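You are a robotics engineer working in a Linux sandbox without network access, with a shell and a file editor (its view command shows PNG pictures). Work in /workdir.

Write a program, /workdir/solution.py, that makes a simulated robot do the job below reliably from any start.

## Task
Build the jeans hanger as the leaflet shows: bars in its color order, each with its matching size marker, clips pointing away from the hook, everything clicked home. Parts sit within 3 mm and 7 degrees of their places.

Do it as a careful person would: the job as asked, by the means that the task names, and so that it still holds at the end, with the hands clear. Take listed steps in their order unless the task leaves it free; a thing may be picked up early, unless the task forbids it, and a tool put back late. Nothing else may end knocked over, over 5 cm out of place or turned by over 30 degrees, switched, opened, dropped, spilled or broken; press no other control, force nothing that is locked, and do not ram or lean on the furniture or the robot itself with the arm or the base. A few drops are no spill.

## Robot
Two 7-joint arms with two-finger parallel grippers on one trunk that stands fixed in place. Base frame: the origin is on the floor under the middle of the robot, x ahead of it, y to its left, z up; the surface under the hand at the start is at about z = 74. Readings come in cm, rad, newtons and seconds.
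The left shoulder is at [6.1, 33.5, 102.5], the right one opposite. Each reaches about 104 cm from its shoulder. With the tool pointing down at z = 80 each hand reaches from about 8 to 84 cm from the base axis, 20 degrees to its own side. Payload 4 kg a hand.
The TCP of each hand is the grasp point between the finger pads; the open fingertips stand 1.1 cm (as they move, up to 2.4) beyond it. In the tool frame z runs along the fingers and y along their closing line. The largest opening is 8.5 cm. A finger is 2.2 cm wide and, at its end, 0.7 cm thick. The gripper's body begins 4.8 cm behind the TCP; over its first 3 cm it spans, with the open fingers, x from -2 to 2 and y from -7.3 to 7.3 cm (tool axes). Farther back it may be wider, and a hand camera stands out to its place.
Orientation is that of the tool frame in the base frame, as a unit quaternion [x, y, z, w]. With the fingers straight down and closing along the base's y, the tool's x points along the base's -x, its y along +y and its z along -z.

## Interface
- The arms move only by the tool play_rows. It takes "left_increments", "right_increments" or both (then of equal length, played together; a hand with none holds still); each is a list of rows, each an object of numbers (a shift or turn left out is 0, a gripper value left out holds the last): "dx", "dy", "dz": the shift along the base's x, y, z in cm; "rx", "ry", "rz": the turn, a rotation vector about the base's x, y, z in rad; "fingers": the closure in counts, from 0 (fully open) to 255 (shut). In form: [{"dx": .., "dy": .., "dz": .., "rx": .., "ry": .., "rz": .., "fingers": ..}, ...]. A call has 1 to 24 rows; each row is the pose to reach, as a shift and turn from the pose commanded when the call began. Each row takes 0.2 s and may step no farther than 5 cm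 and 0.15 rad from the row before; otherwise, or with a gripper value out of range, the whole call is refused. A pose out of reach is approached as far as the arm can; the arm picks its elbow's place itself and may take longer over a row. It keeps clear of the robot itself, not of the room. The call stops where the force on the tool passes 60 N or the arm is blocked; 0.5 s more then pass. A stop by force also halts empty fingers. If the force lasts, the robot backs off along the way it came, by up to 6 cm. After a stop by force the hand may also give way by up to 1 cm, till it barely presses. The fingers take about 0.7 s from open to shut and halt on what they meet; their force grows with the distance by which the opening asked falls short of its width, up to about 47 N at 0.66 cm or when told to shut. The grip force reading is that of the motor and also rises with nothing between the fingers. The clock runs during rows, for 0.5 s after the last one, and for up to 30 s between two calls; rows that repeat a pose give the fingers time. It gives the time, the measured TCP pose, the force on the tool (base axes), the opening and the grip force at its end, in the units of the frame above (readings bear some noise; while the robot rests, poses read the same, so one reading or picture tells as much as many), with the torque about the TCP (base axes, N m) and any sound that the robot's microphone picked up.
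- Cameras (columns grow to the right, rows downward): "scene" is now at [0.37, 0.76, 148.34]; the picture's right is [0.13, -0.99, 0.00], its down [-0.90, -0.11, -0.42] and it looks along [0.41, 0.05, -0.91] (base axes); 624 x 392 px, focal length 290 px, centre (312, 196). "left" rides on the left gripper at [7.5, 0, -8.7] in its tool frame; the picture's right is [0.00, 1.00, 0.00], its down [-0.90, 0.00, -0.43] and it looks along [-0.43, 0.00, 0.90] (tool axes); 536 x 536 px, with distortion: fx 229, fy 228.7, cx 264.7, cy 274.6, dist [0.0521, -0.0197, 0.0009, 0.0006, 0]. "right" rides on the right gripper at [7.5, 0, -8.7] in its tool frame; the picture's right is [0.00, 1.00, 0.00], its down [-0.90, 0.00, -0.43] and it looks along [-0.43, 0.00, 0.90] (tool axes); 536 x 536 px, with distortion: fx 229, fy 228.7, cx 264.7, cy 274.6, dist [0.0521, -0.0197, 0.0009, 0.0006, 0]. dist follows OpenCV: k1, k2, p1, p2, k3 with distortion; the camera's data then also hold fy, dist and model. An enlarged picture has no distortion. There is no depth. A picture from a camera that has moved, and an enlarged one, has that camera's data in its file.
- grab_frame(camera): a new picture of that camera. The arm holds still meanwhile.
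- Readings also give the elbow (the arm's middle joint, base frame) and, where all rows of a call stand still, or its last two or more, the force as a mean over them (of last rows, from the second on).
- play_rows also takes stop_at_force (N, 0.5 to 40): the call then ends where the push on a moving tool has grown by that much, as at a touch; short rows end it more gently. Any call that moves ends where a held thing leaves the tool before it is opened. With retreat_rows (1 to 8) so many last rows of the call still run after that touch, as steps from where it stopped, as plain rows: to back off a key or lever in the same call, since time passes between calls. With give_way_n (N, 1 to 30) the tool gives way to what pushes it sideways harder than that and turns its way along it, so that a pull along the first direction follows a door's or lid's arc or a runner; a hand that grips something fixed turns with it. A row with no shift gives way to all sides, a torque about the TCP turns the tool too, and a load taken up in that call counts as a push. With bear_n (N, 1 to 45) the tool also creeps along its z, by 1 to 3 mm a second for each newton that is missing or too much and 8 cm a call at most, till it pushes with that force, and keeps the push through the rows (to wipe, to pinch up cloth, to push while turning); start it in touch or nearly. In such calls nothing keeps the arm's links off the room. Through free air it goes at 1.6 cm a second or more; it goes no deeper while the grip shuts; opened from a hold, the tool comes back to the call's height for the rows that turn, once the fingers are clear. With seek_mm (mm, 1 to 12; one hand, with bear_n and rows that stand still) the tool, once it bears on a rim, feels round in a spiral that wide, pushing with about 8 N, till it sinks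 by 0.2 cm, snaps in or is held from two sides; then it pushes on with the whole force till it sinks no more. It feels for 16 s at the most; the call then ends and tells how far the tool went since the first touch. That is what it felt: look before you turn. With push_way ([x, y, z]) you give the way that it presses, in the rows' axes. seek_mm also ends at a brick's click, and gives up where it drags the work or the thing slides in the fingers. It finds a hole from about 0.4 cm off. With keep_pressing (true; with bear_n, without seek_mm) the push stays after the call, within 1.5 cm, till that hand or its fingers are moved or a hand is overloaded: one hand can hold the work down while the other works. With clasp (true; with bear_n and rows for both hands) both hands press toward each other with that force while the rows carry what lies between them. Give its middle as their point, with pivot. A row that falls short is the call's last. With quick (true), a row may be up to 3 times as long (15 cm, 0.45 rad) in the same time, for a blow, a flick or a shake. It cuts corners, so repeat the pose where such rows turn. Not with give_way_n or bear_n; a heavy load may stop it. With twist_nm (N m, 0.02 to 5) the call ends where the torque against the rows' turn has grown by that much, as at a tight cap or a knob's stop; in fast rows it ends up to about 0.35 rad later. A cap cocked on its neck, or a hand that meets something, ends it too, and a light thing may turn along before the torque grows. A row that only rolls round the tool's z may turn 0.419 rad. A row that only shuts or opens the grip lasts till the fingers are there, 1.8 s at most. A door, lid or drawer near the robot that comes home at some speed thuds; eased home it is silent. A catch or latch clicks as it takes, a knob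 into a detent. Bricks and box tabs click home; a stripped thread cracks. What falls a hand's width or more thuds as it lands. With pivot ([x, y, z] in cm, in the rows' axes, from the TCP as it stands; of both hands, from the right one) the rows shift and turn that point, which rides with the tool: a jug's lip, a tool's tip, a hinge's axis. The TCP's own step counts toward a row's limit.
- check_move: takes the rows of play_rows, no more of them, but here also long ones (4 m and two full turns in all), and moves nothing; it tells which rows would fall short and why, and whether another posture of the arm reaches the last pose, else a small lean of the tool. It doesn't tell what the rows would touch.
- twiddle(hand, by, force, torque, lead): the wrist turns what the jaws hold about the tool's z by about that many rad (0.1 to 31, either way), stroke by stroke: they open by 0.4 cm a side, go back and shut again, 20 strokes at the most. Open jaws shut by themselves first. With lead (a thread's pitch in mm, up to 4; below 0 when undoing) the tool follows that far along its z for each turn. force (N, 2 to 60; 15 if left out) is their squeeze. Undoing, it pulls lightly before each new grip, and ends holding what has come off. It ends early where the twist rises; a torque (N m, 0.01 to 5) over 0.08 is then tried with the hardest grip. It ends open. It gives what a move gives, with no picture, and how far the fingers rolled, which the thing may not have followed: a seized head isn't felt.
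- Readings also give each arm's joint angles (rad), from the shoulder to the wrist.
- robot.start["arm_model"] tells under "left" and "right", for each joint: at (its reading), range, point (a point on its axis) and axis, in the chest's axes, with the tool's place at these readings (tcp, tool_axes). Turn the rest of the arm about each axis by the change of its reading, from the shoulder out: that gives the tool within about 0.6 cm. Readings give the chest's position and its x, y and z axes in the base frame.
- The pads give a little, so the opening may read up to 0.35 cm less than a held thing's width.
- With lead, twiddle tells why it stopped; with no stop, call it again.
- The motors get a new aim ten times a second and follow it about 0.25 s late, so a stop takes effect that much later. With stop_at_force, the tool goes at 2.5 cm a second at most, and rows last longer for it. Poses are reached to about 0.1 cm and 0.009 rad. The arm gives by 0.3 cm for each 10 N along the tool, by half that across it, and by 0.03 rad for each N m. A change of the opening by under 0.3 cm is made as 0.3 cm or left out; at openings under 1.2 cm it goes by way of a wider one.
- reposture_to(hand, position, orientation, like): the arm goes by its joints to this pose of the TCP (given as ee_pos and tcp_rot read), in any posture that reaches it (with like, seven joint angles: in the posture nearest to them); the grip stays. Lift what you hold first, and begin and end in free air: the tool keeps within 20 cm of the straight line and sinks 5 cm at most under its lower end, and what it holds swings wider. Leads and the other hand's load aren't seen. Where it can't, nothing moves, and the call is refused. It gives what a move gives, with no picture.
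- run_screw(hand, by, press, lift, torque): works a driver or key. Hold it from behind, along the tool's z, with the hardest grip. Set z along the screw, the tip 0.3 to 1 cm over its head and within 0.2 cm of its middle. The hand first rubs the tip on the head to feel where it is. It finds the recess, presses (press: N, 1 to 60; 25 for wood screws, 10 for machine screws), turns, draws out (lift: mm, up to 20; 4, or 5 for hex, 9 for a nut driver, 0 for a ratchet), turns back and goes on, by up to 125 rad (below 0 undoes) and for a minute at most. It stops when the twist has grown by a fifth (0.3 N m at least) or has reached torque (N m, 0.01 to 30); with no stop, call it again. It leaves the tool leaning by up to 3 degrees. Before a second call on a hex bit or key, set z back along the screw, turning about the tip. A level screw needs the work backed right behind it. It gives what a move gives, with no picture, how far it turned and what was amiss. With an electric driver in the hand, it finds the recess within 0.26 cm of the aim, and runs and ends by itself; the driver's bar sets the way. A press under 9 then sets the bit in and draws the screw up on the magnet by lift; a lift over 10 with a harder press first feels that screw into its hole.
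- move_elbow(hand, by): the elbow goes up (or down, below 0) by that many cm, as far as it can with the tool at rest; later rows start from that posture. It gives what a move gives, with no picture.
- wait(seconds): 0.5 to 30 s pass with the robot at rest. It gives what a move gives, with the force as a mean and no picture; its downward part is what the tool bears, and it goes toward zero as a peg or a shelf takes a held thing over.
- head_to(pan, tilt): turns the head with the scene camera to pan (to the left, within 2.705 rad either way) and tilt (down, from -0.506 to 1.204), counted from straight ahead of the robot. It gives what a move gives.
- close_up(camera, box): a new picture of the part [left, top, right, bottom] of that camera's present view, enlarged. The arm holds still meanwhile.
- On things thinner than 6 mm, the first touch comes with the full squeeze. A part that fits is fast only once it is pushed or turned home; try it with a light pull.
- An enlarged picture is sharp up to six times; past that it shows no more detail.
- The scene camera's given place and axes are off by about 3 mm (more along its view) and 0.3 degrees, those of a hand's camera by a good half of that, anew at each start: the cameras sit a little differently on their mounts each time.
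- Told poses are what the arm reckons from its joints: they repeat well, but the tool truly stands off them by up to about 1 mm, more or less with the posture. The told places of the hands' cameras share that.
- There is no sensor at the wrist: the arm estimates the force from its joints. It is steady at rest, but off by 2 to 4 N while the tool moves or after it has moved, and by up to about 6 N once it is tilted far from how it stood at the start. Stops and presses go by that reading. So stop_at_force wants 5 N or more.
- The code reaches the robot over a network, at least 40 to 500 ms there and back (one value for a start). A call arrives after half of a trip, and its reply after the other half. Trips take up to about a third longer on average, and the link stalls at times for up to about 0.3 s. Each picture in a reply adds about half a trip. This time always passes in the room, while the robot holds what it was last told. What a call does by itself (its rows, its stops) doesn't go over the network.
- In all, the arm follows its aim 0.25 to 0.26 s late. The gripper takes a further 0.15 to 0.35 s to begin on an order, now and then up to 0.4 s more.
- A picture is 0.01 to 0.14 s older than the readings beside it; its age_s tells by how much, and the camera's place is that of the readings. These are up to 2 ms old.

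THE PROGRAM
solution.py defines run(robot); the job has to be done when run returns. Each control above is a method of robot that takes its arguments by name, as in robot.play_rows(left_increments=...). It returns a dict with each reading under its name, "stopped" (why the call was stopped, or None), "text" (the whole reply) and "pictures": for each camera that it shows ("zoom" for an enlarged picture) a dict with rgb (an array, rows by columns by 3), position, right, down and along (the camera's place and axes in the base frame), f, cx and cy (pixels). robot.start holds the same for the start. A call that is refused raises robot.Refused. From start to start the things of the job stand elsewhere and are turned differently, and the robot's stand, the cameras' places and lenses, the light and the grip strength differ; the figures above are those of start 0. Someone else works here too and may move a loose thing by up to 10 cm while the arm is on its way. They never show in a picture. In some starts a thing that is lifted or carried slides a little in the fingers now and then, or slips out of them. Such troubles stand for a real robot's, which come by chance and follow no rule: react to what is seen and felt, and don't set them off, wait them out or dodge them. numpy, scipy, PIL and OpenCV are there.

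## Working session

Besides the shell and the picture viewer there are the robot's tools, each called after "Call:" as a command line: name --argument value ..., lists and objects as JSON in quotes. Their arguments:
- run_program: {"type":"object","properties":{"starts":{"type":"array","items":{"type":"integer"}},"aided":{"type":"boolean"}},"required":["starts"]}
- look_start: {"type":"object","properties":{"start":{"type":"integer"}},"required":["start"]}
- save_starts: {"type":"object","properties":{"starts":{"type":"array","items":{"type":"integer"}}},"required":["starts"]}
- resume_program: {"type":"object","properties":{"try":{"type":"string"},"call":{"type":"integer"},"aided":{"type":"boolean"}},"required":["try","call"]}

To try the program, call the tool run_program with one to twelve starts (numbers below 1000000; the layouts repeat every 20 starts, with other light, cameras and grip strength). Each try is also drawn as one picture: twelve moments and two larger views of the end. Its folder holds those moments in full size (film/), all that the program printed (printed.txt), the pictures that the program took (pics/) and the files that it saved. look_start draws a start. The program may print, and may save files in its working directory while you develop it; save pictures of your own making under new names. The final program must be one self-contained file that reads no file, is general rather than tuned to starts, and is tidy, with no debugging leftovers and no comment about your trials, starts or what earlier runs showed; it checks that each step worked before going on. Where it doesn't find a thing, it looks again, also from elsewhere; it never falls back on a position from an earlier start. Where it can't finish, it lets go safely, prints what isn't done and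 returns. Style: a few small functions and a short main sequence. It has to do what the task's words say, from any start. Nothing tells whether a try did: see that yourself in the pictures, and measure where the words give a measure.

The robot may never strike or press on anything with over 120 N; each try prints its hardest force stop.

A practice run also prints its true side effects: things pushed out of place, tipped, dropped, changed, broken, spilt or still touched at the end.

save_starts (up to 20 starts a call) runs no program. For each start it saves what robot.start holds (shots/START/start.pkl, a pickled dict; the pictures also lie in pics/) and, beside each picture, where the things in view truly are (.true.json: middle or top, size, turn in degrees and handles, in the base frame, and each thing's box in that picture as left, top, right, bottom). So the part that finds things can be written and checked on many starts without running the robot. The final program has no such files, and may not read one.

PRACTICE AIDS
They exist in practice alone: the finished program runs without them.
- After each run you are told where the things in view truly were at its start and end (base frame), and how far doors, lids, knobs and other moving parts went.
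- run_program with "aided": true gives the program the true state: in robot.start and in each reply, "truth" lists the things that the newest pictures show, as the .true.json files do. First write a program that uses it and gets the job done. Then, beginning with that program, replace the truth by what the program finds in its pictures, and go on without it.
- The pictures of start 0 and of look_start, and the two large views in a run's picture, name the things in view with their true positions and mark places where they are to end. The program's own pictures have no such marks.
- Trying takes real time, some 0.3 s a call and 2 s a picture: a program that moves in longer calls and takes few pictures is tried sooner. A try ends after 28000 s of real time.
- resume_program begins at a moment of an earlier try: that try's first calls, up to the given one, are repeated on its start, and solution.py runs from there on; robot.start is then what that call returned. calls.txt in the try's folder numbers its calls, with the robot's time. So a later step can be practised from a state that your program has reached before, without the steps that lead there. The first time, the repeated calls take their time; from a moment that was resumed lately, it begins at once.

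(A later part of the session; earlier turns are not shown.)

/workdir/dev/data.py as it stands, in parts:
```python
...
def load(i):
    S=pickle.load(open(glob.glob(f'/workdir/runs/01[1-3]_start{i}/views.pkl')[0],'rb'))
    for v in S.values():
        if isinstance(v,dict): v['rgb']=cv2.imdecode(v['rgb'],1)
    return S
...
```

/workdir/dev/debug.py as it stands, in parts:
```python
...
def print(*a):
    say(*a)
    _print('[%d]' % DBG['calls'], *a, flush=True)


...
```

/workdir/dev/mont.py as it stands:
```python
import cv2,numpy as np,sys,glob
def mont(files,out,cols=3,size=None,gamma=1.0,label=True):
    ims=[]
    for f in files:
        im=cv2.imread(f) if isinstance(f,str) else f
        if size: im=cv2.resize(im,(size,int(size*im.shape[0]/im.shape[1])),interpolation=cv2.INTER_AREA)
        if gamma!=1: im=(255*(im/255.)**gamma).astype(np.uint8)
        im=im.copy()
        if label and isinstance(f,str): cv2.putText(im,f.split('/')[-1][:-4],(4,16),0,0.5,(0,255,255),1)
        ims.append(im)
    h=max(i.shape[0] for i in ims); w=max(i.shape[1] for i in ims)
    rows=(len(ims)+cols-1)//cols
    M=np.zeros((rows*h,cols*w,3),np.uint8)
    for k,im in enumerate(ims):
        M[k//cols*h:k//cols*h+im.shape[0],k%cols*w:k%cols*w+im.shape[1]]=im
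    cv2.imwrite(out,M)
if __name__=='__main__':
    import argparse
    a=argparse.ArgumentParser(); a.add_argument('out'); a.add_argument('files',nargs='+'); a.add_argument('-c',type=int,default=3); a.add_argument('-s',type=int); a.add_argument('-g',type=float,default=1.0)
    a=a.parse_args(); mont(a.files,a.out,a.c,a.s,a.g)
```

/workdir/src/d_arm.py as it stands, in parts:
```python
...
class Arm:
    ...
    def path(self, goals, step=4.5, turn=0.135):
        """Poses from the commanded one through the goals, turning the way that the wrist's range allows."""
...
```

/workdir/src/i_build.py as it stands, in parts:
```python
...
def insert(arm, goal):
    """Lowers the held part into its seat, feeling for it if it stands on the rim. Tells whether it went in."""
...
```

```bash
cd /workdir; cat src/h_move.py src/i_build.py
```

```text
# ---------------------------------------------------------------- getting about, and looking round

def raised(tool, height):
    return nudged(tool, max(0, height - tool[2, 3]) * Z)


def routes(bench, start, goal):
    """Ways between two poses, the low and direct ones first: each goes up, across and down."""
    for height in bench.level + np.array([7, 14, 21]):
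        first, last = raised(start, height), raised(goal, height)
        middle = np.array([WORK_MIDDLE[0] - 4, (first[1, 3] + last[1, 3]) / 2, height])
        for via in ([], [pose(first[:3, 3], last[:3, :3])], [pose(last[:3, 3], first[:3, :3])],
                    [pose(middle, first[:3, :3]), pose(middle, last[:3, :3])]):
            yield [first, *via, last, goal]


def gate(bench, arm):
    """Where an arm changes between moving in rows, low over the work, and swinging high above it."""
    return tool_pose((46, 25 * arm.sign, bench.level + 21), np.pi)


def check_way(arm, arrived):
    check_held(arm)
    if not arrived:
        raise Trouble(f"the {arm.side} arm was stopped on its way")


def check_held(arm):
    if arm.part and arm.gap < min(grip.width for grip in arm.part.kind.grips) - 0.5:
        name, arm.part = arm.part.name, None
        raise Trouble(f"the {name} slipped out of the fingers")


def descend(bench, arm):
    if arm.aloft:
        check_way(arm, arm.swing(gate(bench, arm)))
        arm.aloft = False


def steer(bench, arm, goal, gap=None):
    """Moves a hand and what it holds over the parts and round whatever stands."""
    room, standing, gaps = Room(bench), cKDTree(bench.standing), {round(arm.gap, 1), round(gap or arm.gap, 1)}

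    def margins(tool):
        load = standing.query(apply(tool @ arm.hold, arm.part.kind.cloud))[0].min() - 1 if arm.part else 1
        return np.minimum([room.clearance(tool, *gaps, low=False), load, (arm.span(tool) - 25) / 4,
                           (72 - arm.span(tool)) / 4, 4 * arm.slant(tool)], 1)

    def shortfall(route):
        return np.maximum(needed - np.min([margins(tool) for tool in arm.path(route, 2, 0.1)], 0), 0).sum()

    descend(bench, arm)
    needed = np.minimum(margins(arm.aim), margins(goal)) - 0.1
    route = next((route for route in routes(bench, arm.aim, goal) if not shortfall(route)), None)
    check_way(arm, arm.move(*(route or min(routes(bench, arm.aim, goal), key=shortfall)), gap=gap, step=3.5))


def soar(bench, arm, goal):
    """Rises clear of the work and swings to a pose high above the table."""
    if not arm.aloft:
        try:
            steer(bench, arm, gate(bench, arm))
        except Trouble:
            arm.move(raised(arm.aim, bench.level + 21))
    arm.aloft = True
    check_way(arm, arm.swing(goal))


def park(bench, but=None):
    """Takes the arms out of the way and out of the scene camera's view."""
    for arm in bench.arms[::-1]:
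        if arm is not but and not arm.parked:
            soar(bench, arm, tool_pose((28, arm.sign * 72, bench.level + 21), arm.sign * 0.75 * np.pi))
            arm.parked = True


def travel(bench, arm, goal, gap=None):
    park(bench, but=arm)
    steer(bench, arm, goal, gap)


def lookouts(bench):
    """Gives the scene camera's way of taking pictures, and then a hand camera's from one place after another."""
    park(bench)
    yield bench.scene.close_up
    for arm, (x, y, lean) in itertools.product(bench.arms[::-1], ((48, 8, 0.7), (36, 8, 0), (36, 42, 0), (50, 35, 0.7))):
        park(bench, but=arm)
        soar(bench, arm, tool_pose((x, arm.sign * y, TABLE + 26), np.pi, -lean * Y))
        arm.grip(WIDE_OPEN)
        yield arm.look


def first_found(bench, name, finder):
    """What the finder makes of the first lookout from which it sees anything."""
    for look in lookouts(bench):
        found = finder(look)
        if found is not None:
            return found
    raise Trouble(f"the {name} can't be made out")


def find_parts(bench):
    """Finds the frame and all loose parts afresh."""
    bench.set_frame(first_found(bench, "frame", functools.partial(find_frame, bench)))
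    for part in bench.loose():
        part.place = None
    for look in lookouts(bench):
        whole = look(WORK_AREA)
        for part in bench.loose():
            if part.place is None:
                search(bench, part, whole, look)
        if bench.in_sight() == bench.loose():
            return


def look_round(bench, arm):
    """Looks over this arm's side of the table, calibrates its camera and measures the frame with it.

    Gives the points of whatever stands there, and the frame's pose or None."""
    (x, y, _), yaw, views = bench.frame.middle, arm.sign * np.pi / 2, []
    outlook = tool_pose((x + 5, y + 24 * arm.sign - 10, TABLE + 32), yaw, -0.4 * Y)
    park(bench, but=arm)
    for shift in ((0, 0, 0), (0, -5 * arm.sign, 0), (-4.5, 0, -2)):
        soar(bench, arm, nudged(outlook, shift))
        views.append(arm.look())
    for shift in (-9, -5, -13):
        travel(bench, arm, tool_pose((x, y + shift * arm.sign, bench.level + 13), yaw), 6)
        if arm.calibrate():
            break
    travel(bench, arm, tool_pose((x, y - 2, bench.level + 15), yaw), WIDE_OPEN)
    frame = find_frame(bench, arm.look)
    return standing_points(views, TABLE + 4.5), frame


def survey(bench):
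    """Learns the table: the frame, the board, whatever stands around, and where the cameras truly sit."""
    park(bench)
    bench.robot.head_to(pan=0, tilt=0.89)
    bench.scene = Camera(bench.robot, "scene", bench.robot.grab_frame(camera="scene")["pictures"]["scene"])
    bench.set_frame(first_found(bench, "frame", functools.partial(find_frame, bench)))
    find_surfaces(bench)
    points, frames = zip(*(look_round(bench, arm) for arm in bench.arms))
    frames = [place for place in frames if place is not None]
    if not frames:
        raise Trouble("the hands' cameras don't see the frame")
    bench.standing, bench.level = columns_under(np.vstack(points), TABLE), np.mean([place[2, 3] for place in frames])
    bench.set_frame(frames[-1])
    park(bench)
    seen = find_frame(bench, bench.scene.close_up)
    if seen is not None and np.linalg.norm((seen - bench.frame.place)[:3, 3]) < 2:
        bench.scene.correct(bench.scene.whole, seen, bench.frame.place)
        find_surfaces(bench)


def colour_order(bench):
    """Reads the bars' order off the leaflet that stands behind the frame."""
    offset = bench.standing - bench.frame.middle
    sheet = bench.standing[(offset[:, 0] > 0) & (np.abs(offset[:, 1]) < 26) & (offset[:, 2] < 14)]
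    if not len(sheet):
        raise Trouble("no leaflet stands behind the frame")
    spot = np.array([np.percentile(sheet[:, 0], 15), np.median(sheet[:, 1]), TABLE + 9])
    return first_found(bench, "leaflet", lambda look: read_leaflet(look(spot + box(0, 0, -24, 24, -10, 10)), spot))


# ---------------------------------------------------------------- taking parts and putting them down

def best_plan(bench, parts, seat, direct):
    """The best of the plans for these parts that the robot can reach, or None."""
    for plan in plans_for(bench, parts, seat, direct):
        park(bench, but=plan.grasp.arm)
        descend(bench, plan.grasp.arm)
        if plan.grasp.arm.reaches(*(nudged(tool, up * Z) for tool in (plan.grasp.tool, plan.goal) for up in (6, 0, 6))):
            return plan
    return None


def look_at(bench, arm, part):
    """Measures a loose part and its neighbours from the hand."""
    spot, half = part.middle, part.kind.length / 2 + 5
    view = arm.look(spot + box(-half, half, -half, half, 0, 0))
    place, trust = examine(bench, part, view, spot)
    note('look', part, place, trust, view)
    if trust < 1.1:
        raise Trouble(f"the {part.name} isn't where it was")
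    part.place = place
    for other in bench.in_sight():
        if other is not part and np.linalg.norm(other.middle - spot) < half + 2:
            found = fit([view], other.kind, other.place, slack=(0.5, 0.5, 0.1, 0.03, 0.03, 0.1), widest=0.5)
            other.place = found.place if found.share > 0.75 else other.place


def approach(bench, plan, seat, direct):
    """Hovers over the planned grasp, looks at the part and plans anew from what it sees."""
    for _ in range(2):
        last = plan.grasp
        travel(bench, last.arm, nudged(last.tool, 6 * Z), last.opening)
        look_at(bench, last.arm, plan.part)
        plan = best_plan(bench, [plan.part], seat, direct)
        if plan is None or np.linalg.norm(turn_between(last.tool, plan.grasp.tool)) < 0.5:
            break
    return plan


def take(bench, part, grasp):
    """Grips the part and lifts it."""
    arm = grasp.arm
    travel(bench, arm, nudged(grasp.tool, 5 * Z), grasp.opening)
    arm.move(nudged(grasp.tool, 3 * Z))
    if not arm.lower(3, 8, 0.45) and arm.pose[2, 3] > grasp.tool[2, 3] + 0.3:
        raise Trouble(f"the fingers met something beside the {part.name}")
    arm.grip(0)
    if not -0.4 < arm.gap - grasp.width < 0.2:
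        arm.grip(grasp.opening)
        raise Trouble(f"the fingers missed the {part.name}")
    arm.part, arm.hold = part, inverse(arm.pose) @ part.place
    arm.hold[1, 3] = (inverse(grasp.tool) @ part.place)[1, 3]
    part.place = None
    arm.move(nudged(arm.aim, 5 * Z), step=2)
    check_held(arm)


def let_go(bench, arm, height):
    """Lowers the held part till it rests or the TCP is at this height, opens the fingers and rises."""
    part, kind = arm.part, arm.part.kind
    if not arm.lower(arm.aim[2, 3] - height, 6):
        arm.move(nudged(arm.aim, 0.1 * Z))
    resting = kind.settled(arm.pose @ arm.hold)[0]
    part.place, arm.part = kind.lying(resting, apply(resting, kind.middle), bench.level), None
    arm.grip(min(arm.gap + 1.2, WIDE_OPEN))
    arm.move(nudged(arm.aim, 5 * Z), step=1.5)


def put_down(bench, arm, goal):
    travel(bench, arm, nudged(goal, 5 * Z))
    arm.move(nudged(goal, 2.4 * Z))
    check_held(arm)
    let_go(bench, arm, goal[2, 3])


# ---------------------------------------------------------------- turning a bar that has rolled over

def roll_of(arm):
    """By how many quarter turns about the tool's x the held bar is rolled, as its collars show it."""
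    view, held = arm.look(apply(arm.pose, box(3, 8, -3, 3, 2, 3))), arm.pose @ arm.hold
    fits = {quarters: fit([view], COLLARED, nudged(held, turn=quarters * np.pi / 2 * arm.pose[:3, 0], about=apply(held, 0.6 * Z)),
                          slack=(0.5, 0.05, 0.3, 0.01, 0.05, 0.01), axes=arm.pose[:3, :3], widest=0.5)
            for quarters in (0, 1, -1, 2)}
    note('roll', arm, view, fits)
    return max(fits, key=lambda quarters: fits[quarters].merit - 6 * abs(quarters))


def hand_over(bench, giver, way):
    """Passes the held bar to the other hand, which takes it a quarter turn (`way`, 1 or -1) round its length."""
    taker, grip = bench.arms[giver is bench.arms[0]], pose(-apply(giver.hold, 0.6 * Z))
    middle = tool_pose((46, 0, bench.level + 12), np.pi / 2 * (1 + way * giver.sign) + 0.45 * way)
    travel(bench, giver, middle @ pose(turn=-way * np.pi / 4 * X) @ grip)
    grasp = giver.pose @ inverse(grip) @ pose(turn=way * np.pi / 2 * X) @ pose(turn=np.pi * Z) @ grip
    steer(bench, taker, grasp @ pose(-7 * Z), 3.5)
    if taker.move(grasp, step=1, stop_at_force=10):
        taker.grip(0)
    held = abs(taker.gap - giver.gap) < 0.15
    note('handed', giver.gap, taker.gap, giver.push, taker.push)
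    if held:
        taker.part, taker.hold, giver.part = giver.part, giver.hold, None
    free = giver if held else taker
    free.grip(3.5)
    free.move(free.aim @ pose(-7 * Z), step=2)
    if not held:
        raise Trouble(f"the {taker.side} hand missed the bar")
    return taker


def right_way_up(bench, arm):
    """Passes the held bar from hand to hand till it is upright in the fingers, and gives the arm that holds it."""
    for _ in range(4):
        quarters = roll_of(arm)
        if not quarters:
            break
        arm = hand_over(bench, arm, int(np.sign(quarters)))
    return arm


# ---------------------------------------------------------------- seating parts

def sight_held(arm, views):
    """Measures how the part sits in the fingers, where it may have slid or turned."""
    axes, held = arm.pose[:3, :3], arm.pose @ arm.hold
    guesses = [nudged(held, 0.5 * axes @ way, turn * axes[:, 1], apply(arm.pose, 2 * Z))
               for turn in (0, 0.15, -0.15) for way in (0 * X, X, -X, Z, -Z)]
    found = best_fit(views, arm.part.kind, guesses, 0.93, slack=(0.5, 0.05, 0.5, 0.01, 0.2, 0.01), axes=axes, widest=0.5)
    note('held', arm, found, views)
    if found.share < 0.65:
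        raise Trouble(f"the {arm.part.name} doesn't sit in the fingers as it should")
    arm.hold = inverse(arm.pose) @ found.place


def sight_seat(bench, arm, seat):
    """Measures the held part and its seat in the same pictures, and gives the tool's pose that seats the part."""
    kind = arm.part.kind
    views = [arm.look(), arm.look(apply(arm.pose, box(6, 13, -4, 4, 2, 5) if kind is BAR else box(-3, 5, -4.2, 4.2, 2, 5)))]
    sight_held(arm, views if kind is BAR else views[1:])
    cover = [apply(arm.pose @ arm.hold, kind.blocks)]
    frame = best_fit(views, FRAME, around(bench.frame.place, 0.5), 0.8, slack=(1, 1, 0.1, 0.003, 0.003, 0.05),
                     others=cover + bench.blocks(bench.frame), widest=0.5)
    note('sight', arm, frame, views)
    if frame.share < 0.65:
        raise Trouble("the frame isn't where it was")
    bench.set_frame(frame.place)
    base = frame.place
    for bar in bench.parts:
        if kind is not BAR and bar.kind is BAR and bar.seat is not None and bar.seat[0, 3] == seat[0, 3]:
            found = fit(views[1:], BAR, base @ bar.seat, slack=(0.1, 0.1, 0.03, 0.001, 0.001, 0.002),
                        others=cover + bench.blocks(bar), widest=0.2)
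            note('bar', found, base @ bar.seat)
            base = found.place @ inverse(bar.seat)
    return max(arm.poses_for(base @ seat), key=lambda tool: tool[:3, 0] @ arm.pose[:3, 0])


def line_up(bench, arm, goal, seat):
    """Brings the held part just over its seat by sight, and gives the tool's pose that seats it."""
    over = (arm.part.kind.drop + 0.7) * Z
    for _ in range(3):
        clear = arm.move(nudged(goal, over), step=1, stop_at_force=10)
        check_held(arm)
        if not clear:
            raise Trouble(f"something is in the way of the {arm.part.name}")
        last, goal = goal, sight_seat(bench, arm, seat)
        if np.abs(goal - last).max() < 0.6:
            break
    arm.move(nudged(goal, over))
    return goal


def insert(arm, goal):
    """Lowers the held part into its seat, feeling for it if it stands on the rim. Tells whether it went in."""
    drop = arm.part.kind.drop

    def is_in():
        note('height', arm, goal)
        return arm.clicked or arm.pose[2, 3] - goal[2, 3] < drop - 0.55

    arm.settle(nudged(goal, (drop + 0.25) * Z))
    arm.clicked = False
    arm.lower(drop + 0.4, 6, 0.2)
    for feel in ({}, {"seek_mm": 2.5}):
        if not is_in():
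            arm.bear(10, **feel)
    if is_in() and not arm.clicked:
        arm.move(pose(arm.pose[:3, 3], goal[:3, :3]))
        arm.bear(28)
    return is_in()


def press_home(arm, kind, place):
    """Presses on a part with the shut fingertips, harder and harder till it clicks."""
    top = apply(place, (0, kind.grips[0].spot[1], kind.corners[:, 2].max()))
    arm.move(pose(top + (fingertip(0) + 1.2) * Z, arm.aim[:3, :3]))
    arm.grip(0)
    arm.lower(2.2, 6, 0.2)
    for _ in range(20):
        if arm.clicked or arm.push > 50:
            break
        arm.move(nudged(arm.aim, -0.2 * Z))
        note('pushing', arm)
    arm.move(nudged(arm.pose, 3 * Z), step=1)


def seat_part(bench, arm, goal, seat):
    """Carries the held part over its seat and clicks it home."""
    part = arm.part
    travel(bench, arm, nudged(goal, (part.kind.drop + 2.2) * Z))
    for _ in range(4):
        goal = line_up(bench, arm, goal, seat)
        if insert(arm, goal):
            break
    else:
        raise Trouble(f"the {part.name} doesn't find its seat")
    check_held(arm)
    part.place, arm.part = arm.pose @ arm.hold, None
    arm.grip(arm.gap + 0.55)
    arm.move(nudged(arm.aim, 4 * Z), step=1)
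    if not arm.clicked:
        press_home(arm, part.kind, part.place)
    note('seated', part, arm)
    if not arm.clicked:
        raise Trouble(f"the {part.name} doesn't click")
    part.seat, part.place = seat, bench.frame.place @ seat


# ---------------------------------------------------------------- the job

def put_back(bench, arm, tool):
    """Puts what the hand holds down at this pose, or else where it is."""
    if arm.part and arm.in_range(tool):
        with contextlib.suppress(Trouble):
            put_down(bench, arm, tool)
    if arm.part:
        let_go(bench, arm, tool[2, 3])


def carry_out(bench, plan, seat):
    """Takes the plan's part to its goal. If that fails, the part is put back."""
    arm, goal = plan.grasp.arm, plan.goal
    note('take', plan)
    take(bench, plan.part, plan.grasp)
    try:
        if plan.seats and plan.part.kind is BAR:
            arm = right_way_up(bench, arm)
            goal = min(arm.poses_for(bench.frame.place @ seat), key=lambda tool: (not arm.in_range(tool), arm.effort(tool)))
        if plan.seats:
            seat_part(bench, arm, goal, seat)
        else:
            put_down(bench, arm, goal)
    finally:
        for arm in bench.arms:
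            put_back(bench, arm, plan.grasp.tool)


def advance(bench, jobs):
    """Moves one part for these jobs: to its seat if it can, or else to a better place."""
    for parts, seat, direct in choices(bench, jobs):
        plan = best_plan(bench, parts, seat, direct)
        if plan:
            plan = approach(bench, plan, seat, direct)
            return plan and carry_out(bench, plan, seat)
    raise Trouble(f"no {jobs[0].colour} {jobs[0].kind.name} can be taken")


def fit_one(bench, jobs):
    """Moves parts till one of these jobs is done. After any trouble it looks at the whole table again."""
    lost, troubles = False, 0
    for _ in range(12):
        try:
            if lost:
                find_parts(bench)
            lost = False
            advance(bench, jobs)
        except (Trouble, bench.robot.Refused) as trouble:
            print(f"Looking again: {trouble}.")
            lost, troubles = True, troubles + 1
        if len(open_jobs(bench, jobs)) < len(jobs):
            return
        if troubles > 5:
            break
    raise Trouble(f"a {jobs[0].kind.name} couldn't be fitted")


def open_jobs(bench, jobs):
    return [job for job in jobs if all(part.seat is not job.seat for part in bench.parts)]


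def steps_of(order):
    """The leaflet's steps, each a list of the parts to fit with their seats in the frame's axes."""
    return [[Job(HOOK, "black", pose((-15.25, 0, 0.4)))],
            [Job(BAR, colour, pose((x, 0, 0.8))) for x, colour in zip(POCKETS, order)],
            [Job(CLIP, "black", pose((x, -CLIP_SEAT, 0.4))) for x in POCKETS],
            [Job(CLIP, "black", pose((x, CLIP_SEAT, 0.4))) for x in POCKETS],
            [Job(MARKER, colour, pose((x, 0, 0.4))) for x, colour in zip(POCKETS, order)]]


def run(robot):
    bench = Bench(robot)
    try:
        survey(bench)
        steps = steps_of(colour_order(bench))
        bench.parts = [Part(job.kind, job.colour) for step in steps[1:] + steps[:1] for job in step]
        find_parts(bench)
        note('surveyed', bench)
        for step in steps:
            for _ in step:
                fit_one(bench, open_jobs(bench, step))
        print("The hanger is built.")
    except (Trouble, robot.Refused) as trouble:
        print(f"Not finished: {trouble}. Not fitted: {', '.join(part.name for part in bench.loose()) or 'any part'}.")
    with contextlib.suppress(Trouble, robot.Refused):
        park(bench)
```

```bash
cd /workdir; cat dev/debug.py; cat dev/build.sh dev/log.sh dev/sum.sh; ls runs | tail -20; python3 - <<'E'
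import pickle
s=pickle.load(open('shots/0/start.pkl','rb'))
import pprint
pprint.pprint(s['arm_model'])
E
```

```text
# ================================================================ practice only
import pickle, time, traceback
np.set_printoptions(precision=2, suppress=True, linewidth=200)
DBG = dict(truth={}, n=0, calls=0, clock=0)


def eul(T):
    return np.r_[T[:3, 3], np.degrees(Rotation.from_matrix(T[:3, :3]).as_euler('xyz'))]


LOGFILE, _print = open('log.txt', 'w'), print


def say(*a):
    _print('[%d %.0fs]' % (DBG['calls'], DBG['clock']), *a, flush=True, file=LOGFILE)


def print(*a):
    say(*a)
    _print('[%d]' % DBG['calls'], *a, flush=True)


def true_of(part, place):
    c = [t for t in DBG.get('last', []) if part.kind.name in t['name'] and (part.colour in ('black', 'white') or part.colour in t['name'])
         and ('hanger' in t['name'] or 'size' in t['name'])]
    if not c:
        return ''
    mid = apply(place, (part.kind.cloud.min(0) + part.kind.cloud.max(0)) / 2)
    t = min(c, key=lambda t: np.linalg.norm(t['centre'] - mid))
    m = 360 / len(part.kind.flips)
    return 'err %s yaw %.0f tilt %.0f/%s' % (mid - t['centre'], (np.degrees(np.arctan2(place[1, 0], place[0, 0])) - t['yaw'] + m / 2) % m - m / 2,
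                                             np.degrees(np.arccos(np.clip(place[2, 2], -1, 1))), t['tilt'])


def draw(tag, view, items):
    im = (255 * (view.rgb[:, :, ::-1] / 255.) ** 0.7).astype(np.uint8).copy()
    for shape, place in items:
        pts, _, _, rim = seen_edges(view, shape, place, ())
        for p, q in zip(view.pixels(pts), rim):
            cv2.circle(im, tuple(np.int32(np.round(p * 8))), 5, (0, 255, 0) if q else (0, 0, 255), -1, cv2.LINE_AA, 3)
    cv2.imwrite('d%04d_%s.jpg' % (DBG['calls'], tag), im, [1, 80])


def dump(tag, **data):
    def pack(v):
        if isinstance(v, View):
            return dict(rgb=cv2.imencode('.png', v.rgb)[1], told=v.told, mount=v.mount.copy(), f=v.f, centre=v.centre, screens=v.screens)
        return [pack(x) for x in v] if isinstance(v, (list, tuple)) else v
    b = DBG['bench']
    state = dict(frame=b.frame.place, level=b.level, board=b.board, parts=[(p.kind.name, p.colour, p.place, p.seat) for p in b.parts], truth=DBG.get('last'))
    pickle.dump({**state, **{k: pack(v) for k, v in data.items()}}, open('p%04d_%s.pkl' % (DBG['calls'], tag), 'wb'))


JOINTS = open('joints.txt', 'w')


def print_joints(arm, reply, options):
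    _print(DBG['calls'], round(reply['clock']), arm.side[0], 'S' if 'swing' in options else 'R', *np.round(arm.pose[:3, 3]), *np.round(reply[arm.side + '_joint angles'], 2),
           round(arm.slant(arm.pose), 2), round(arm.twist(arm.pose), 2), file=JOINTS, flush=True)


def note(tag, *a):
    if tag == 'played':
        arm, reply, options = a
        print_joints(arm, reply, options)
        if reply['stopped'] or 'out of reach' in reply['text'] or 'snap' in reply['text'] or 'heard' in reply['text'] or 'seek_mm' in options:
            lines = [l[:90] for l in reply['text'].split('\n') if not l.startswith(('left_', 'right_', 'chest', 'head', 'clock', 'stops so', 'left joints', 'right joints'))]
            say('   ', arm.side, options, 'z %.2f f %.0f gap %.2f' % (arm.pose[2, 3], arm.push, arm.gap), ' / '.join(lines)[:260])
    elif tag == 'settled':
        if a[0] > 3:
            say('    settled', *a)
    elif tag == 'frame':
        say('frame %.2f' % a[0], eul(a[1]), true_of(DBG['bench'].frame, a[1]))
    elif tag == 'look':
        part, place, trust, view = a
        say('look', part.name, '%.2f' % trust, eul(place), true_of(part, place))
        draw('look', view, [(part.kind, place)])
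        dump('look', view=view, name=part.name, guess=part.place, place=place)
    elif tag == 'take':
        plan = a[0]
        lean = lambda T: round(np.degrees(np.arcsin(T[2, 0])))
        say('TAKE', plan.part.name, plan.grasp.arm.side, 'seat' if plan.seats else 'stage',
            'cost %.1f w %.1f o %.1f' % (plan.grasp.cost, plan.grasp.width, plan.grasp.opening), lean(plan.grasp.tool), lean(plan.goal),
            plan.grasp.tool[:3, 3], plan.goal[:3, 3])
    elif tag == 'held':
        arm, found, views = a
        say('  held', arm.part.kind.name, '%.2f' % found.share, eul(inverse(arm.pose @ arm.hold) @ found.place), true_of(arm.part, found.place), 'gap %.2f' % arm.gap)
        draw('held', views[0], [(arm.part.kind, found.place)])
        dump('held', views=views, name=arm.part.name, hold=arm.hold, tool=arm.pose, in_hand=found.place, gap=arm.gap)
    elif tag == 'sight':
        arm, frame, views = a
        say('  sight %.2f' % frame.share, eul(inverse(DBG['bench'].frame.place) @ frame.place))
        if frame.share < 0.8:
            draw('sight', views[0], [(FRAME, frame.place)])
            dump('sight', views=views, name=arm.part.name, hold=arm.hold, tool=arm.pose, found=frame.place, gap=arm.gap)
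    elif tag == 'roll':
        arm, view, fits = a
        say('  roll', {k: (round(f.merit), round(float(f.share), 2)) for k, f in fits.items()}, true_of(arm.part, arm.pose @ arm.hold))
        dump('roll', view=view, hold=arm.hold, tool=arm.pose, name=arm.part.name)
    elif tag == 'bar':
        found, guess = a
        say('  bar %.2f' % found.share, eul(inverse(guess) @ found.place))
    elif tag == 'height':
        arm, goal = a
        line = ('  height', arm.part.kind.name, '%.2f' % (arm.pose - goal)[2, 3], 'off', str((inverse(goal) @ arm.pose)[:2, 3]), 'turn', str(np.degrees(turn_between(goal, arm.pose))), 'f %.0f' % arm.push)
        if DBG.get('line') != line:
            say(*line)
        DBG['line'] = line
    elif tag == 'pushing':
        say('  pushing z %.2f f %.0f' % (a[0].pose[2, 3], a[0].push), a[0].clicked)
    elif tag == 'seated':
        say('SEATED', a[0].name, a[1].clicked)
    elif tag == 'surveyed':
        b = a[0]
        say('surveyed level %.2f' % b.level, 'missing', [p.name for p in b.parts if p.place is None])
        dump('survey', standing=b.standing)
    elif len(a) and isinstance(a[0], str) and a[0] == 'search':
        if a[3] < 1.25:
            say('search', tag, '%.2f' % a[1], a[2], '%.2f' % a[3])
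    else:
        say(tag, *a)


class Spy:
    def __init__(self, robot):
        self._robot, self.start, self.Refused = robot, robot.start, robot.Refused

    def __getattr__(self, name):
        def call(**kw):
            DBG['calls'] += 1
            reply = getattr(self._robot, name)(**kw)
            DBG['clock'] = reply.get('clock', DBG['clock'])
            if reply.get('truth') and reply.get('pictures'):
                DBG['last'] = reply['truth']
            if name == 'check_move' and 'every row' not in reply['text']:
                say('  check_move:', reply['text'][:170])
            return reply
        return call


_run, _Bench, _play = run, Bench, Arm.play


class Bench(_Bench):
    def __init__(self, robot):
        super().__init__(robot)
        DBG['bench'] = self


def _spy_play(self, *a, **k):
    DBG['arm'] = self
    return _play(self, *a, **k)


Arm.play = _spy_play


def run(robot):
    t = time.time()
    try:
        _run(Spy(robot))
    except Exception:
        print(traceback.format_exc())
    print('real %.0f s cpu %.0f' % (time.time() - t, time.process_time()))
#!/bin/bash
# usage: dev/build.sh out.py extra files...
out=$1; shift
cat /workdir/src/[a-z]_*.py "$@" > $out
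#!/bin/bash
# tidy a try's log
sed -E -e 's/(left|right) joints allow a turn about the tool.s z of: \[[^]]*\] \/ //' -e 's/stops so far: [0-9]+(, the hardest at [0-9]+ N)? \/ //' -e 's/stopped in row ([0-9]+) \((left|right) hand\): /r\1 /' -e 's/the force on the tool changed by as much.*/touch/' -e "s/'push_way': \[0, 0, -1\],? ?//" -e 's/the (left|right) tool went since the first touch:/went/' -e 's/ +/ /g' /workdir/runs/$1/log.txt
#!/bin/bash
# summary of a batch: dev/sum.sh 019
for r in /workdir/runs/$1_start*; do t=$(basename $r); L=$r/log.txt
echo "$t: seated $(grep -c 'SEATED.*True' $L) staged $(grep -c 'TAKE.* stage' $L) seeks $(grep -c seek_mm $L) pushes $(grep -c 'pushing.*True' $L) handed $(grep -c handed $L) checks $(grep -c check_move $L) reach $(grep -c 'out of reach' $L) maxq1 $(awk '{a=$8<0?-$8:$8; if(a>m)m=a; if($4=="R"&&(n==""||$9<n))n=$9} END{print m, "minq2", n}' $r/joints.txt)"; done
016_start19
016_start2
016_start3
016_start4
016_start5
016_start9
017_start0
018_start0
019_start0
019_start10
019_start12
019_start13
019_start14
019_start15
019_start19
019_start3
019_start4
019_start5
019_start6
019_start8
{'left': {'at': [0.14888,
                 0.28868,
                 -0.41661,
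                 1.44601,
                 0.11694,
                 1.43134,
                 2.57506],
          'axis': [[0.0, 0.0, -1.0],
                   [0.1483, 0.9889, 0.0],
                   [0.2815, -0.0422, 0.9586],
                   [0.5192, 0.8469, -0.1152],
                   [0.8358, -0.5312, -0.1389],
                   [0.5365, 0.8439, 0.0003],
                   [0.0002, 0.0002, -1.0]],
          'point': [[6.0, 33.0, -12.84],
                    [6.08, 33.53, 0.0],
                    [12.1, 33.27, 20.17],
                    [17.69, 31.85, 40.41],
                    [34.78, 20.23, 37.59],
                    [43.62, 14.59, 36.12],
                    [43.62, 14.58, 19.37]],
          'range': [[-3.05433, 3.05433],
                    [-2.19911, 2.19911],
                    [-3.05433, 3.05433],
                    [0.03491, 2.53073],
                    [-3.05433, 3.05433],
                    [-2.04204, 2.04204],
                    [-3.05433, 3.05433]],
          'slides': [False, False, False, False, False, False, False],
          'tcp': [43.62, 14.58, 5.17],
          'tool_axes': [[-1.0, -0.0003, -0.0002],
                        [-0.0003, 1.0, 0.0002],
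                        [0.0002, 0.0002, -1.0]]},
 'right': {'at': [-0.71524,
                  0.57631,
                  -1.40988,
                  1.49557,
                  0.56968,
                  1.54514,
                  2.46353],
           'axis': [[0.0, 0.0, 1.0],
                    [0.6558, 0.755, 0.0],
                    [-0.4114, 0.3574, -0.8384],
                    [-0.5197, 0.6637, 0.5379],
                    [-0.7775, -0.6284, 0.0241],
                    [-0.6286, 0.7777, -0.0015],
                    [-0.0021, 0.0002, 1.0]],
           'point': [[6.0, -33.0, -12.84],
                     [5.65, -33.41, 0.0],
                     [13.89, -41.41, 17.64],
                     [22.21, -48.5, 35.62],
                     [38.08, -34.98, 35.46],
                     [46.31, -28.31, 35.21],
                     [46.33, -28.3, 18.46]],
           'range': [[-3.05433, 3.05433],
                     [-2.19911, 2.19911],
                     [-3.05433, 3.05433],
                     [0.03491, 2.53073],
                     [-3.05433, 3.05433],
                     [-2.04204, 2.04204],
                     [-3.05433, 3.05433]],
           'slides': [False, False, False, False, False, False, False],
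           'tcp': [46.36, -28.3, 4.26],
           'tool_axes': [[-1.0, -0.0017, -0.0021],
                         [-0.0017, 1.0, -0.0002],
                         [0.0021, -0.0002, -1.0]]}}
```

```bash
cd /workdir; cat dev/t_plan.py; cat dev/data.py; grep -n "check_move" runs/019_start4/calls.txt | tail -5 | cut -c1-1500
```

```text
__name__='x'
exec(open('/workdir/dev/t_survey.py').read())
def mkbench(i):
    st=pickle.load(open(f'/workdir/shots/{i}/start.pkl','rb'))
    class R: start=st; Refused=KeyError
    b=Bench(R); s=pickle.load(open(f'/workdir/dev/cache/survey{i}.pkl','rb')); b.level=74.6
    b.standing=pickle.load(open(f'/workdir/dev/cache/stand{i}.pkl','rb')); b.board=planes_of(prism(s['board'],0,200)[None]); K={k.name:k for k in (HOOK,BAR,CLIP,MARKER)}
    b.parts=[Part(K[k],c,p) for k,c,p in s['parts']]; b.set_frame(s['frame'])
    for p in b.parts:
        f,t=p.kind.settled(p.place)
        if t<0.22/np.sqrt(p.kind.length): p.place=f
    for a in b.arms: a.reaches=lambda *g:True; a.parked=True
    return b
OUT=[]
def approach(bench,plan,seat,direct): return plan
def descend(b,a): pass
def park(bench,but=None):
    for a in bench.arms: a.parked=a is not but
def lean(T): return round(np.degrees(np.arcsin(T[2,0])))
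def carry_out(bench,plan,seat):
    p=plan.part; arm=plan.grasp.arm; hold=inverse(plan.grasp.tool)@p.place
    if plan.seats:
        OUT.append(f'{arm.side[0].upper()}{p.kind.name[0]}'+(f'({plan.grasp.cost:.1f})' if plan.grasp.cost>2.2 else '')); p.seat=seat; p.place=bench.frame.place@seat
    else:
        r,t=p.kind.settled(plan.goal@hold); z0=p.place[2,2]; p.place=p.kind.lying(r,apply(r,p.kind.middle),74.6); d=p.middle-bench.frame.middle
        OUT.append(f'[{arm.side[0]}{p.kind.name[0]} {z0:.0f}>{r[2,2]:.0f} {lean(plan.grasp.tool)}/{lean(plan.goal)}'+(f' c{plan.grasp.cost:.1f}' if plan.grasp.cost>2.2 else '')+']')
def find_parts(b): raise RuntimeError('stop')
def simulate(b):
    OUT.clear()
    try:
        for st in steps_of(COLOURS):
            for _ in st: fit_one(b,open_jobs(b,st))
    except (Trouble,RuntimeError) as e: OUT.append('FAIL')
for i in map(int,sys.argv[1:]):
    b=mkbench(i); t=time.time(); simulate(b)
    print(i,'%.0fs'%(time.time()-t),*OUT,flush=True)
import glob,pickle,sys,time
sys.path.insert(0,'/workdir/dev')
exec(''.join(open(f).read() for f in sorted(glob.glob('/workdir/src/[a-z]_*.py'))))
from mont import mont
np.set_printoptions(precision=3,suppress=True,linewidth=170)
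def load(i):
    S=pickle.load(open(glob.glob(f'/workdir/runs/01[1-3]_start{i}/views.pkl')[0],'rb'))
    for v in S.values():
        if isinstance(v,dict): v['rgb']=cv2.imdecode(v['rgb'],1)
    return S
def mkview(p,mount=None):
    v=View(p,np.eye(4) if mount is None else mount)
    if 'tool' in p: v.screens=apply(p['tool'],hand_blocks(p['gap']))
    return v
def overlay(view,items,gamma=0.7,r=5):
    im=(255*(view.rgb[:,:,::-1]/255.)**gamma).astype(np.uint8).copy()
    for shape,place in items:
        pts,_,_,rim=seen_edges(view,shape,place,())
        for p,q in zip(view.pixels(pts),rim): cv2.circle(im,tuple(np.int32(np.round(p*8))),r,(0,255,0) if q else (0,0,255),-1,cv2.LINE_AA,3)
    return im
def eul(T): return np.r_[T[:3,3],np.degrees(Rotation.from_matrix(T[:3,:3]).as_euler('xyz'))]
K={k.name:k for k in (HOOK,BAR,CLIP,MARKER,FRAME)}
def unpack(d):
    v=View(dict(rgb=cv2.imdecode(d['rgb'],1),right=d['told'][:3,0],down=d['told'][:3,1],along=d['told'][:3,2],position=d['told'][:3,3],f=d['f'],cx=d['centre'][0]+.5,cy=d['centre'][1]+.5),d['mount']); v.screens=d['screens']; return v
def dumps(pattern):
    for f in sorted(glob.glob(f'/workdir/runs/{pattern}.pkl')): yield f,pickle.load(open(f,'rb'))
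def bench_of(D):
    b=Bench.__new__(Bench); b.level=D['level']; b.board=D['board']; b.frame=Part(FRAME,'white',D['frame']); b.parts=[]; b.standing=NOTHING[:,0]
    for k,c,p,s in D['parts']: q=Part(K[k],c,p); q.seat=s; b.parts.append(q)
    return b
724:724 1148.3 s check_move
725:725 1148.5 s check_move
726:726 1148.6 s check_move
727:727 1148.8 s check_move
728:728 1148.9 s check_move
```

```bash
cd /workdir; python3 - <<'E'
import numpy as np,glob
rows=[]
for f in glob.glob('runs/019_*/joints.txt'):
    for l in open(f):
        p=l.split()
        if p[3]=='R':
            rows.append([1 if p[2]=='l' else -1]+list(map(float,p[4:])))
R=np.array(rows)
print(R.shape)
for s in (1,-1):
    A=R[R[:,0]==s]
    q=A[:,4:11]; tw=A[:,12]; roll=-s*q[:,6]
    d=(roll-tw+np.pi)%(2*np.pi)-np.pi
    print(s,'offset pct',np.percentile(d,[0,1,5,25,50,75,95,99,100]).round(2))
    print(' q3',np.percentile(q[:,2],[0,1,5,25,50,75,95,99,100]).round(2))
    print(' q7',np.percentile(q[:,6],[0,1,5,25,50,75,95,99,100]).round(2))
    print(' q6',np.percentile(q[:,5],[0,1,5,25,50,75,95,99,100]).round(2))
    for lo,hi in ((-3.2,-2.2),(-2.2,-1.5),(-1.5,-0.5),(-.5,.5),(.5,1.5),(1.5,2.2),(2.2,3.2)):
        m=(tw>lo)&(tw<=hi)
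        if m.any(): print('  tw',lo,hi,m.sum(),np.percentile(d[m],[0,5,50,95,100]).round(2), 'q3',np.percentile(q[m,2],[0,5,50,95,100]).round(2))
E
dev/log.sh 019_start4 | grep -n -A3 -B8 "check_move" | head -60
```

```text
(5380, 13)
1 offset pct [-0.8  -0.2  -0.1   0.11  0.17  0.31  0.62  1.    2.54]
 q3 [-1.35 -1.05 -0.74 -0.42 -0.21 -0.16  0.12  0.27  1.29]
 q7 [-2.77 -1.57 -1.09 -0.85 -0.58  0.11  0.86  1.48  1.65]
 q6 [-1.23 -0.53  0.44  0.67  0.78  0.94  1.23  1.44  1.72]
  tw -3.2 -2.2 6 [1.1  1.11 1.23 1.52 1.52] q3 [-0.88 -0.87 -0.79 -0.68 -0.68]
  tw -2.2 -1.5 43 [0.06 0.1  0.41 0.68 0.85] q3 [-1.28 -1.26 -0.67 -0.61 -0.56]
  tw -1.5 -0.5 357 [0.19 0.34 0.54 0.7  0.99] q3 [-1.01 -0.88 -0.64 -0.54 -0.38]
  tw -0.5 0.5 679 [-0.16 -0.09  0.18  0.38  2.54] q3 [-1.35 -0.62 -0.22  0.12  1.29]
  tw 0.5 1.5 942 [-0.8  -0.11  0.11  0.32  1.96] q3 [-1.1  -0.41 -0.17  0.15  0.29]
  tw 1.5 2.2 6 [0.01 0.01 0.02 0.02 0.02] q3 [-0.06 -0.06 -0.06 -0.05 -0.05]
-1 offset pct [-1.93 -1.13 -0.76 -0.35 -0.21 -0.09  0.7   2.33  2.63]
 q3 [-1.49 -1.22 -0.98 -0.52 -0.26 -0.17  0.58  1.02  1.18]
 q7 [-3.06 -2.48 -2.08 -1.   -0.65  0.24  1.91  2.49  3.06]
 q6 [-1.17 -0.9  -0.28  0.58  0.8   1.02  1.27  1.52  1.84]
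  tw -3.2 -2.2 124 [-0.66 -0.12  0.33  0.75  1.14] q3 [-0.35 -0.21  0.18  0.56  0.61]
  tw -2.2 -1.5 180 [-1.01 -0.72 -0.07  0.81  1.69] q3 [-0.61 -0.38  0.28  0.79  0.96]
  tw -1.5 -0.5 1440 [-1.93 -0.49 -0.18  0.29  1.33] q3 [-0.88 -0.5  -0.22  0.67  1.18]
  tw -0.5 0.5 839 [-1.71 -0.56 -0.2   2.32  2.63] q3 [-1.14 -1.01 -0.31  0.32  0.94]
  tw 0.5 1.5 396 [-1.21 -0.93 -0.4  -0.09  2.39] q3 [-1.25 -0.99 -0.64 -0.26  0.39]
  tw 1.5 2.2 241 [-1.23 -1.   -0.58 -0.25  0.29] q3 [-1.49 -1.31 -0.76 -0.27  0.44]
  tw 2.2 3.2 127 [-1.5  -1.1  -0.67  0.11  0.7 ] q3 [-1.41 -1.34 -0.75  0.07  0.11]
136-[357 545s] sight 0.99 [ 0.05 -0.04 0.02 -0.01 0.02 0.04]
137-[357 545s] bar 0.85 [ 0.02 -0.05 -0. 0.01 0. -0.04]
138-[361 552s] right {'stop_at_force': 6} z 77.85 f 0 gap 5.81 r12 touch
139-[361 552s] height clip 0.21 off [ 0.04 -0.02] turn [ 0.25 0.16 -0. ] f 0
140-[363 555s] right {'bear_n': 28, } z 77.68 f 28 gap 5.81 heard: snap
141-[363 555s] height clip 0.04 off [ 0.02 -0.02] turn [ 0.14 -0.19 -0. ] f 28
142-[365 558s] SEATED black clip True
143-[369 565s] look black clip 1.51 [ 60.02 -25.13 75.19 81.53 -4.54 -118.68] err [0.07 0.07 0.1 ] yaw 0 tilt 82/82
144:[370 565s] check_move: right hand would fall short: row 9, 10, 11, 12 (row 9: joint 6, 7 at its end (1 is at the shoulder); short by 0.1 cm and 0.995 rad; another posture of the arm reaches the
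145:[371 565s] check_move: right hand would fall short: row 9, 10, 11, 12 (row 9: joint 6, 7 at its end (1 is at the shoulder); short by 0.1 cm and 0.977 rad; another posture of the arm reaches the
146:[372 565s] check_move: right hand would fall short: row 9, 10, 11 (row 9: joint 6, 7 at its end (1 is at the shoulder); short by 0.0 cm and 0.489 rad; another posture of the arm reaches the las
147:[373 565s] check_move: right hand would fall short: row 9, 10, 11, 12 (row 9: joint 6, 7 at its end (1 is at the shoulder); short by 0.1 cm and 1.012 rad; another posture of the arm reaches the
148-[374 565s] TAKE black clip right stage cost 1.4 w 5.8 o 7.0 -24 48 [ 57.34 -25.42 77.17] [ 50.56 -27.69 77.6 ]
149-[389 595s] look black clip 1.68 [ 50.92 -29.85 74.71 -0. -0. 61.73] err [ 0.13 -0.05 0.11] yaw -0 tilt 0/0
150-[390 595s] TAKE black clip right seat cost 0.3 w 5.8 o 7.0 0 0 [ 51.73 -28.35 77.24] [48.68 4.36 77.65]
--
152-[400 610s] sight 0.96 [ 0.04 0.02 0.02 -0.01 0.04 -0.21]
153-[400 610s] bar 0.89 [0.01 0.04 0.01 0. 0. 0.02]
154-[407 617s] settled 5 [-0.05 0.02 -0.05] [-0. 0. -0.]
155-[408 620s] right {'stop_at_force': 6} z 77.94 f -1 gap 5.81 r12 touch
156-[408 620s] height clip 0.25 off [ 0. -0.02] turn [0.05 0.17 0.18] f -1
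157-[410 623s] right {'bear_n': 28, } z 77.74 f 28 gap 5.81 heard: snap
158-[410 623s] height clip 0.05 off [-0. -0.] turn [ 0.17 -0.17 -0.16] f 28
159-[412 627s] SEATED black clip True
160:[416 645s] check_move: left hand would fall short: row 5, 6, 7, 8, 9, 10, 11, 12, 13, 14 (row 5: the arm would meet the robot's body; short by 1.0 cm and 0.541 rad; another posture of the arm r
161:[417 645s] check_move: left hand would fall short: row 5, 6, 7, 8, 9, 10, 13, 14, 15 (row 5: the arm would meet the robot's body; short by 1.0 cm and 0.541 rad; another posture of the arm reach
162:[418 645s] check_move: left hand would fall short: row 5, 6, 7, 8, 9, 10 (row 5: the arm would meet the robot's body; short by 1.0 cm and 0.541 rad; another posture of the arm reaches the last 
163:[419 645s] check_move: left hand would fall short: row 5, 6, 7, 8, 9, 10, 14 (row 5: the arm would meet the robot's body; short by 1.0 cm and 0.541 rad; another posture of the arm reaches the l
164-[425 663s] look black clip 1.69 [ 34.61 -38.27 75.74 90. -0. -128.72] err [ 0.11 -0.04 0.14] yaw 0 tilt 90/90
165:[429 682s] check_move: left hand would fall short: row 5, 6, 7, 8, 9, 10, 11, 12, 13, 14 (row 5: the arm would meet the robot's body; short by 1.1 cm and 0.559 rad; another posture of the arm r
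166:[430 682s] check_move: left hand would fall short: row 5, 6, 7, 8, 9, 10, 12, 13, 14, 15 (row 5: the arm would meet the robot's body; short by 1.0 cm and 0.541 rad; another posture of the arm r
167:[431 682s] check_move: left hand would fall short: row 5, 6, 7, 8, 9, 10 (row 5: the arm would meet the robot's body; short by 1.1 cm and 0.559 rad; another posture of the arm reaches the last 
168:[432 682s] check_move: left hand would fall short: row 5, 6, 7, 8, 9, 10, 14 (row 5: the arm would meet the robot's body; short by 1.0 cm and 0.541 rad; another posture of the arm reaches the l
169-[436 697s] TAKE black clip right stage cost 0.0 w 5.8 o 7.0 0 0 [ 32.65 -38.87 77.13] [ 36.71 -35.02 77.15]
170:[450 730s] check_move: left hand would fall short: row 6, 7, 8, 9, 10 (row 6: joint 7 at its end (1 is at the shoulder); short by 0.3 cm and 0.192 rad; another posture of the arm reaches the la
171:[451 730s] check_move: left hand would fall short: row 6, 7, 8, 9, 13, 14, 15 (row 6: joint 7 at its end (1 is at the shoulder); short by 0.6 cm and 0.332 rad; another posture of the arm reache
172:[452 730s] check_move: left hand would fall short: row 6, 7, 8, 9, 12, 13, 14, 15 (row 6: joint 7 at its end (1 is at the shoulder); short by 0.3 cm and 0.192 rad; another posture of the arm re
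173:[453 730s] check_move: left hand would fall short: row 6, 7, 8, 9, 10 (row 6: joint 7 at its end (1 is at the shoulder); short by 0.6 cm and 0.349 rad; another posture of the arm reaches the la
174:[454 730s] check_move: left hand would fall short: row 6, 7, 8, 9 (row 6: joint 7 at its end (1 is at the shoulder); short by 0.3 cm and 0.192 rad; another posture of the arm reaches the last p
175:[455 730s] check_move: left hand would fall short: row 6, 7, 8, 9, 14 (row 6: joint 7 at its end (1 is at the shoulder); short by 0.3 cm and 0.192 rad; another posture of the arm reaches the la
176-[461 749s] look black clip 1.72 [ 54.8 -37.62 75.69 90. -0. 153.95] err [0.1 0.01 0.09] yaw -0 tilt 90/90
177-[462 749s] TAKE black clip right stage cost 3.3 w 5.8 o 7.0 -24 58 [ 54.25 -34.87 77.32] [ 51.67 -28.53 77.33]
178-[477 778s] look black clip 1.73 [ 49.94 -29.86 74.75 0. 0. -0.37] err [0.14 0.03 0.15] yaw -0 tilt 0/0
--
182-[487 792s] bar 0.83 [-0. 0.06 -0. 0. 0. 0.03]
183-[494 799s] settled 5 [-0.06 -0.01 -0.04] [-0. -0. -0.]
184-[495 802s] right {'stop_at_force': 6} z 77.92 f 1 gap 5.81 r12 touch
185-[495 802s] height clip 0.20 off [0.01 0.01] turn [0.01 0.23 0.04] f 1
186-[497 805s] right {'bear_n': 28, } z 77.69 f 27 gap 5.81 heard: snap
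187-[497 805s] height clip -0.03 off [-0.02 0. ] turn [ 0.23 -0.23 0.15] f 27
188-[499 810s] SEATED black clip True
189-[502 814s] look black clip 1.76 [ 45.01 -31.94 75.7 90. 0. -24.45] err [ 0.06 -0.14 0.1 ] yaw -0 tilt 90/90
190:[503 814s] check_move: right hand would fall short: row 9, 10, 11 (row 9: joint 6, 7 at its end (1 is at the shoulder); short by 0.1 cm and 0.122 rad; another posture of the arm reaches the las
191:[504 814s] check_move: right hand would fall short: row 9, 10, 11 (row 9: joint 6, 7 at its end (1 is at the shoulder); short by 0.1 cm and 0.122 rad; another posture of the arm reaches the las
192:[505 814s] check_move: right hand would fall short: row 9, 10, 11 (row 9: joint 6, 7 at its end (1 is at the shoulder); short by 0.1 cm and 0.122 rad; another posture of the arm reaches the las
193:[506 814s] check_move: right hand would fall short: row 9, 10, 11 (row 9: joint 6, 7 at its end (1 is at the shoulder); short by 0.1 cm and 0.122 rad; another posture of the arm reaches the las
194:[507 814s] check_move: right hand would fall short: row 9, 10, 11 (row 9: joint 6, 7 at its end (1 is at the shoulder); short by 0.1 cm and 0.122 rad; another posture of the arm reaches the las
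195:[508 814s] check_move: right hand would fall short: row 9, 10, 11 (row 9: joint 6, 7 at its end (1 is at the shoulder); short by 0.1 cm and 0.122 rad; another posture of the arm reaches the las
196:[509 814s] check_move: right hand would fall short: row 9, 10, 11 (row 9: joint 6, 7 at its end (1 is at the shoulder); short by 0.1 cm and 0.122 rad; another posture of the arm reaches the las
197:[510 814s] check_move: right hand would fall short: row 9, 10, 11 (row 9: joint 6, 7 at its end (1 is at the shoulder); short by 0.1 cm and 0.122 rad; another posture of the arm reaches the las
```

```bash
cd /workdir; cat > dev/kin.py <<'E'
import numpy as np,glob,pickle
from scipy.spatial.transform import Rotation as Rot
S=pickle.load(open('/workdir/shots/0/start.pkl','rb'))
def fk(side,q):
    m=S['arm_model'][side]; T=np.eye(4); pts=[]; axs=[]
    for p,a,q0,qi in zip(m['point'],m['axis'],m['at'],q):
        p=np.array(p);a=np.array(a);a=a/np.linalg.norm(a)
        pts.append(T[:3,:3]@p+T[:3,3]); axs.append(T[:3,:3]@a)
        M=np.eye(4); M[:3,:3]=Rot.from_rotvec(a*(qi-q0)).as_matrix(); M[:3,3]=p-M[:3,:3]@p
        T=T@M
    E=np.eye(4); E[:3,:3]=np.array(m['tool_axes']).T; E[:3,3]=m['tcp']
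    T=T@E; T[:3,3]+=S['chest position']
    return T,np.array(pts)+S['chest position'],np.array(axs)
def rows(pat='019_*'):
    for f in sorted(glob.glob(f'/workdir/runs/{pat}/joints.txt')):
        for l in open(f):
            p=l.split()
            yield f.split('/')[-2],int(p[0]),'left' if p[2]=='l' else 'right',p[3],np.array(list(map(float,p[7:14])))
E
python3 - <<'E'
import sys; sys.path.insert(0,'/workdir/dev')
from kin import *
import matplotlib; matplotlib.use('Agg')
import matplotlib.pyplot as plt
D=[]
for t,c,side,m,q in rows():
    if m!='R': continue
    T,P,A=fk(side,q); s=1 if side=='left' else -1
    sh,el,wr=P[1],P[3],P[5]
    u=(wr-sh)/np.linalg.norm(wr-sh); up=np.array([0,0,1])-u*u[2]; up/=np.linalg.norm(up); left=np.cross(up,u)
    e=el-sh; sw=np.arctan2(e@left,e@up)*s   # outward positive
    head=np.arctan2(u[1],u[0])*s
    D.append((s,sw,head,-q[6],q[5],q[4],np.arccos(-T[2,2]),np.linalg.norm(wr-sh)))
D=np.array(D)
fig,ax=plt.subplots(2,3,figsize=(16,9))
for i,s in enumerate((1,-1)):
    A=D[(D[:,0]==s)]
    B=A[A[:,6]<0.1]
    c=ax[i,0].scatter(B[:,2],B[:,1],c=B[:,3],s=6,cmap='jet'); plt.colorbar(c); ax[i,0].set(xlabel='heading out',ylabel='swivel out',title='colour -q7, upright')
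    c=ax[i,1].scatter(B[:,3],B[:,1],c=B[:,2],s=6,cmap='jet'); plt.colorbar(c); ax[i,1].set(xlabel='-q7',ylabel='swivel out',title='colour heading')
    B=A[A[:,6]>=0.1]
    c=ax[i,2].scatter(B[:,5],B[:,4],c=B[:,1],s=6,cmap='jet'); plt.colorbar(c); ax[i,2].set(xlabel='q5',ylabel='q6',title='leaned; colour swivel')
plt.tight_layout(); plt.savefig('/tmp/m.png',dpi=70)
E
```

```text
Traceback (most recent call last):
  File "<stdin>", line 3, in <module>
ModuleNotFoundError: No module named 'matplotlib'
```

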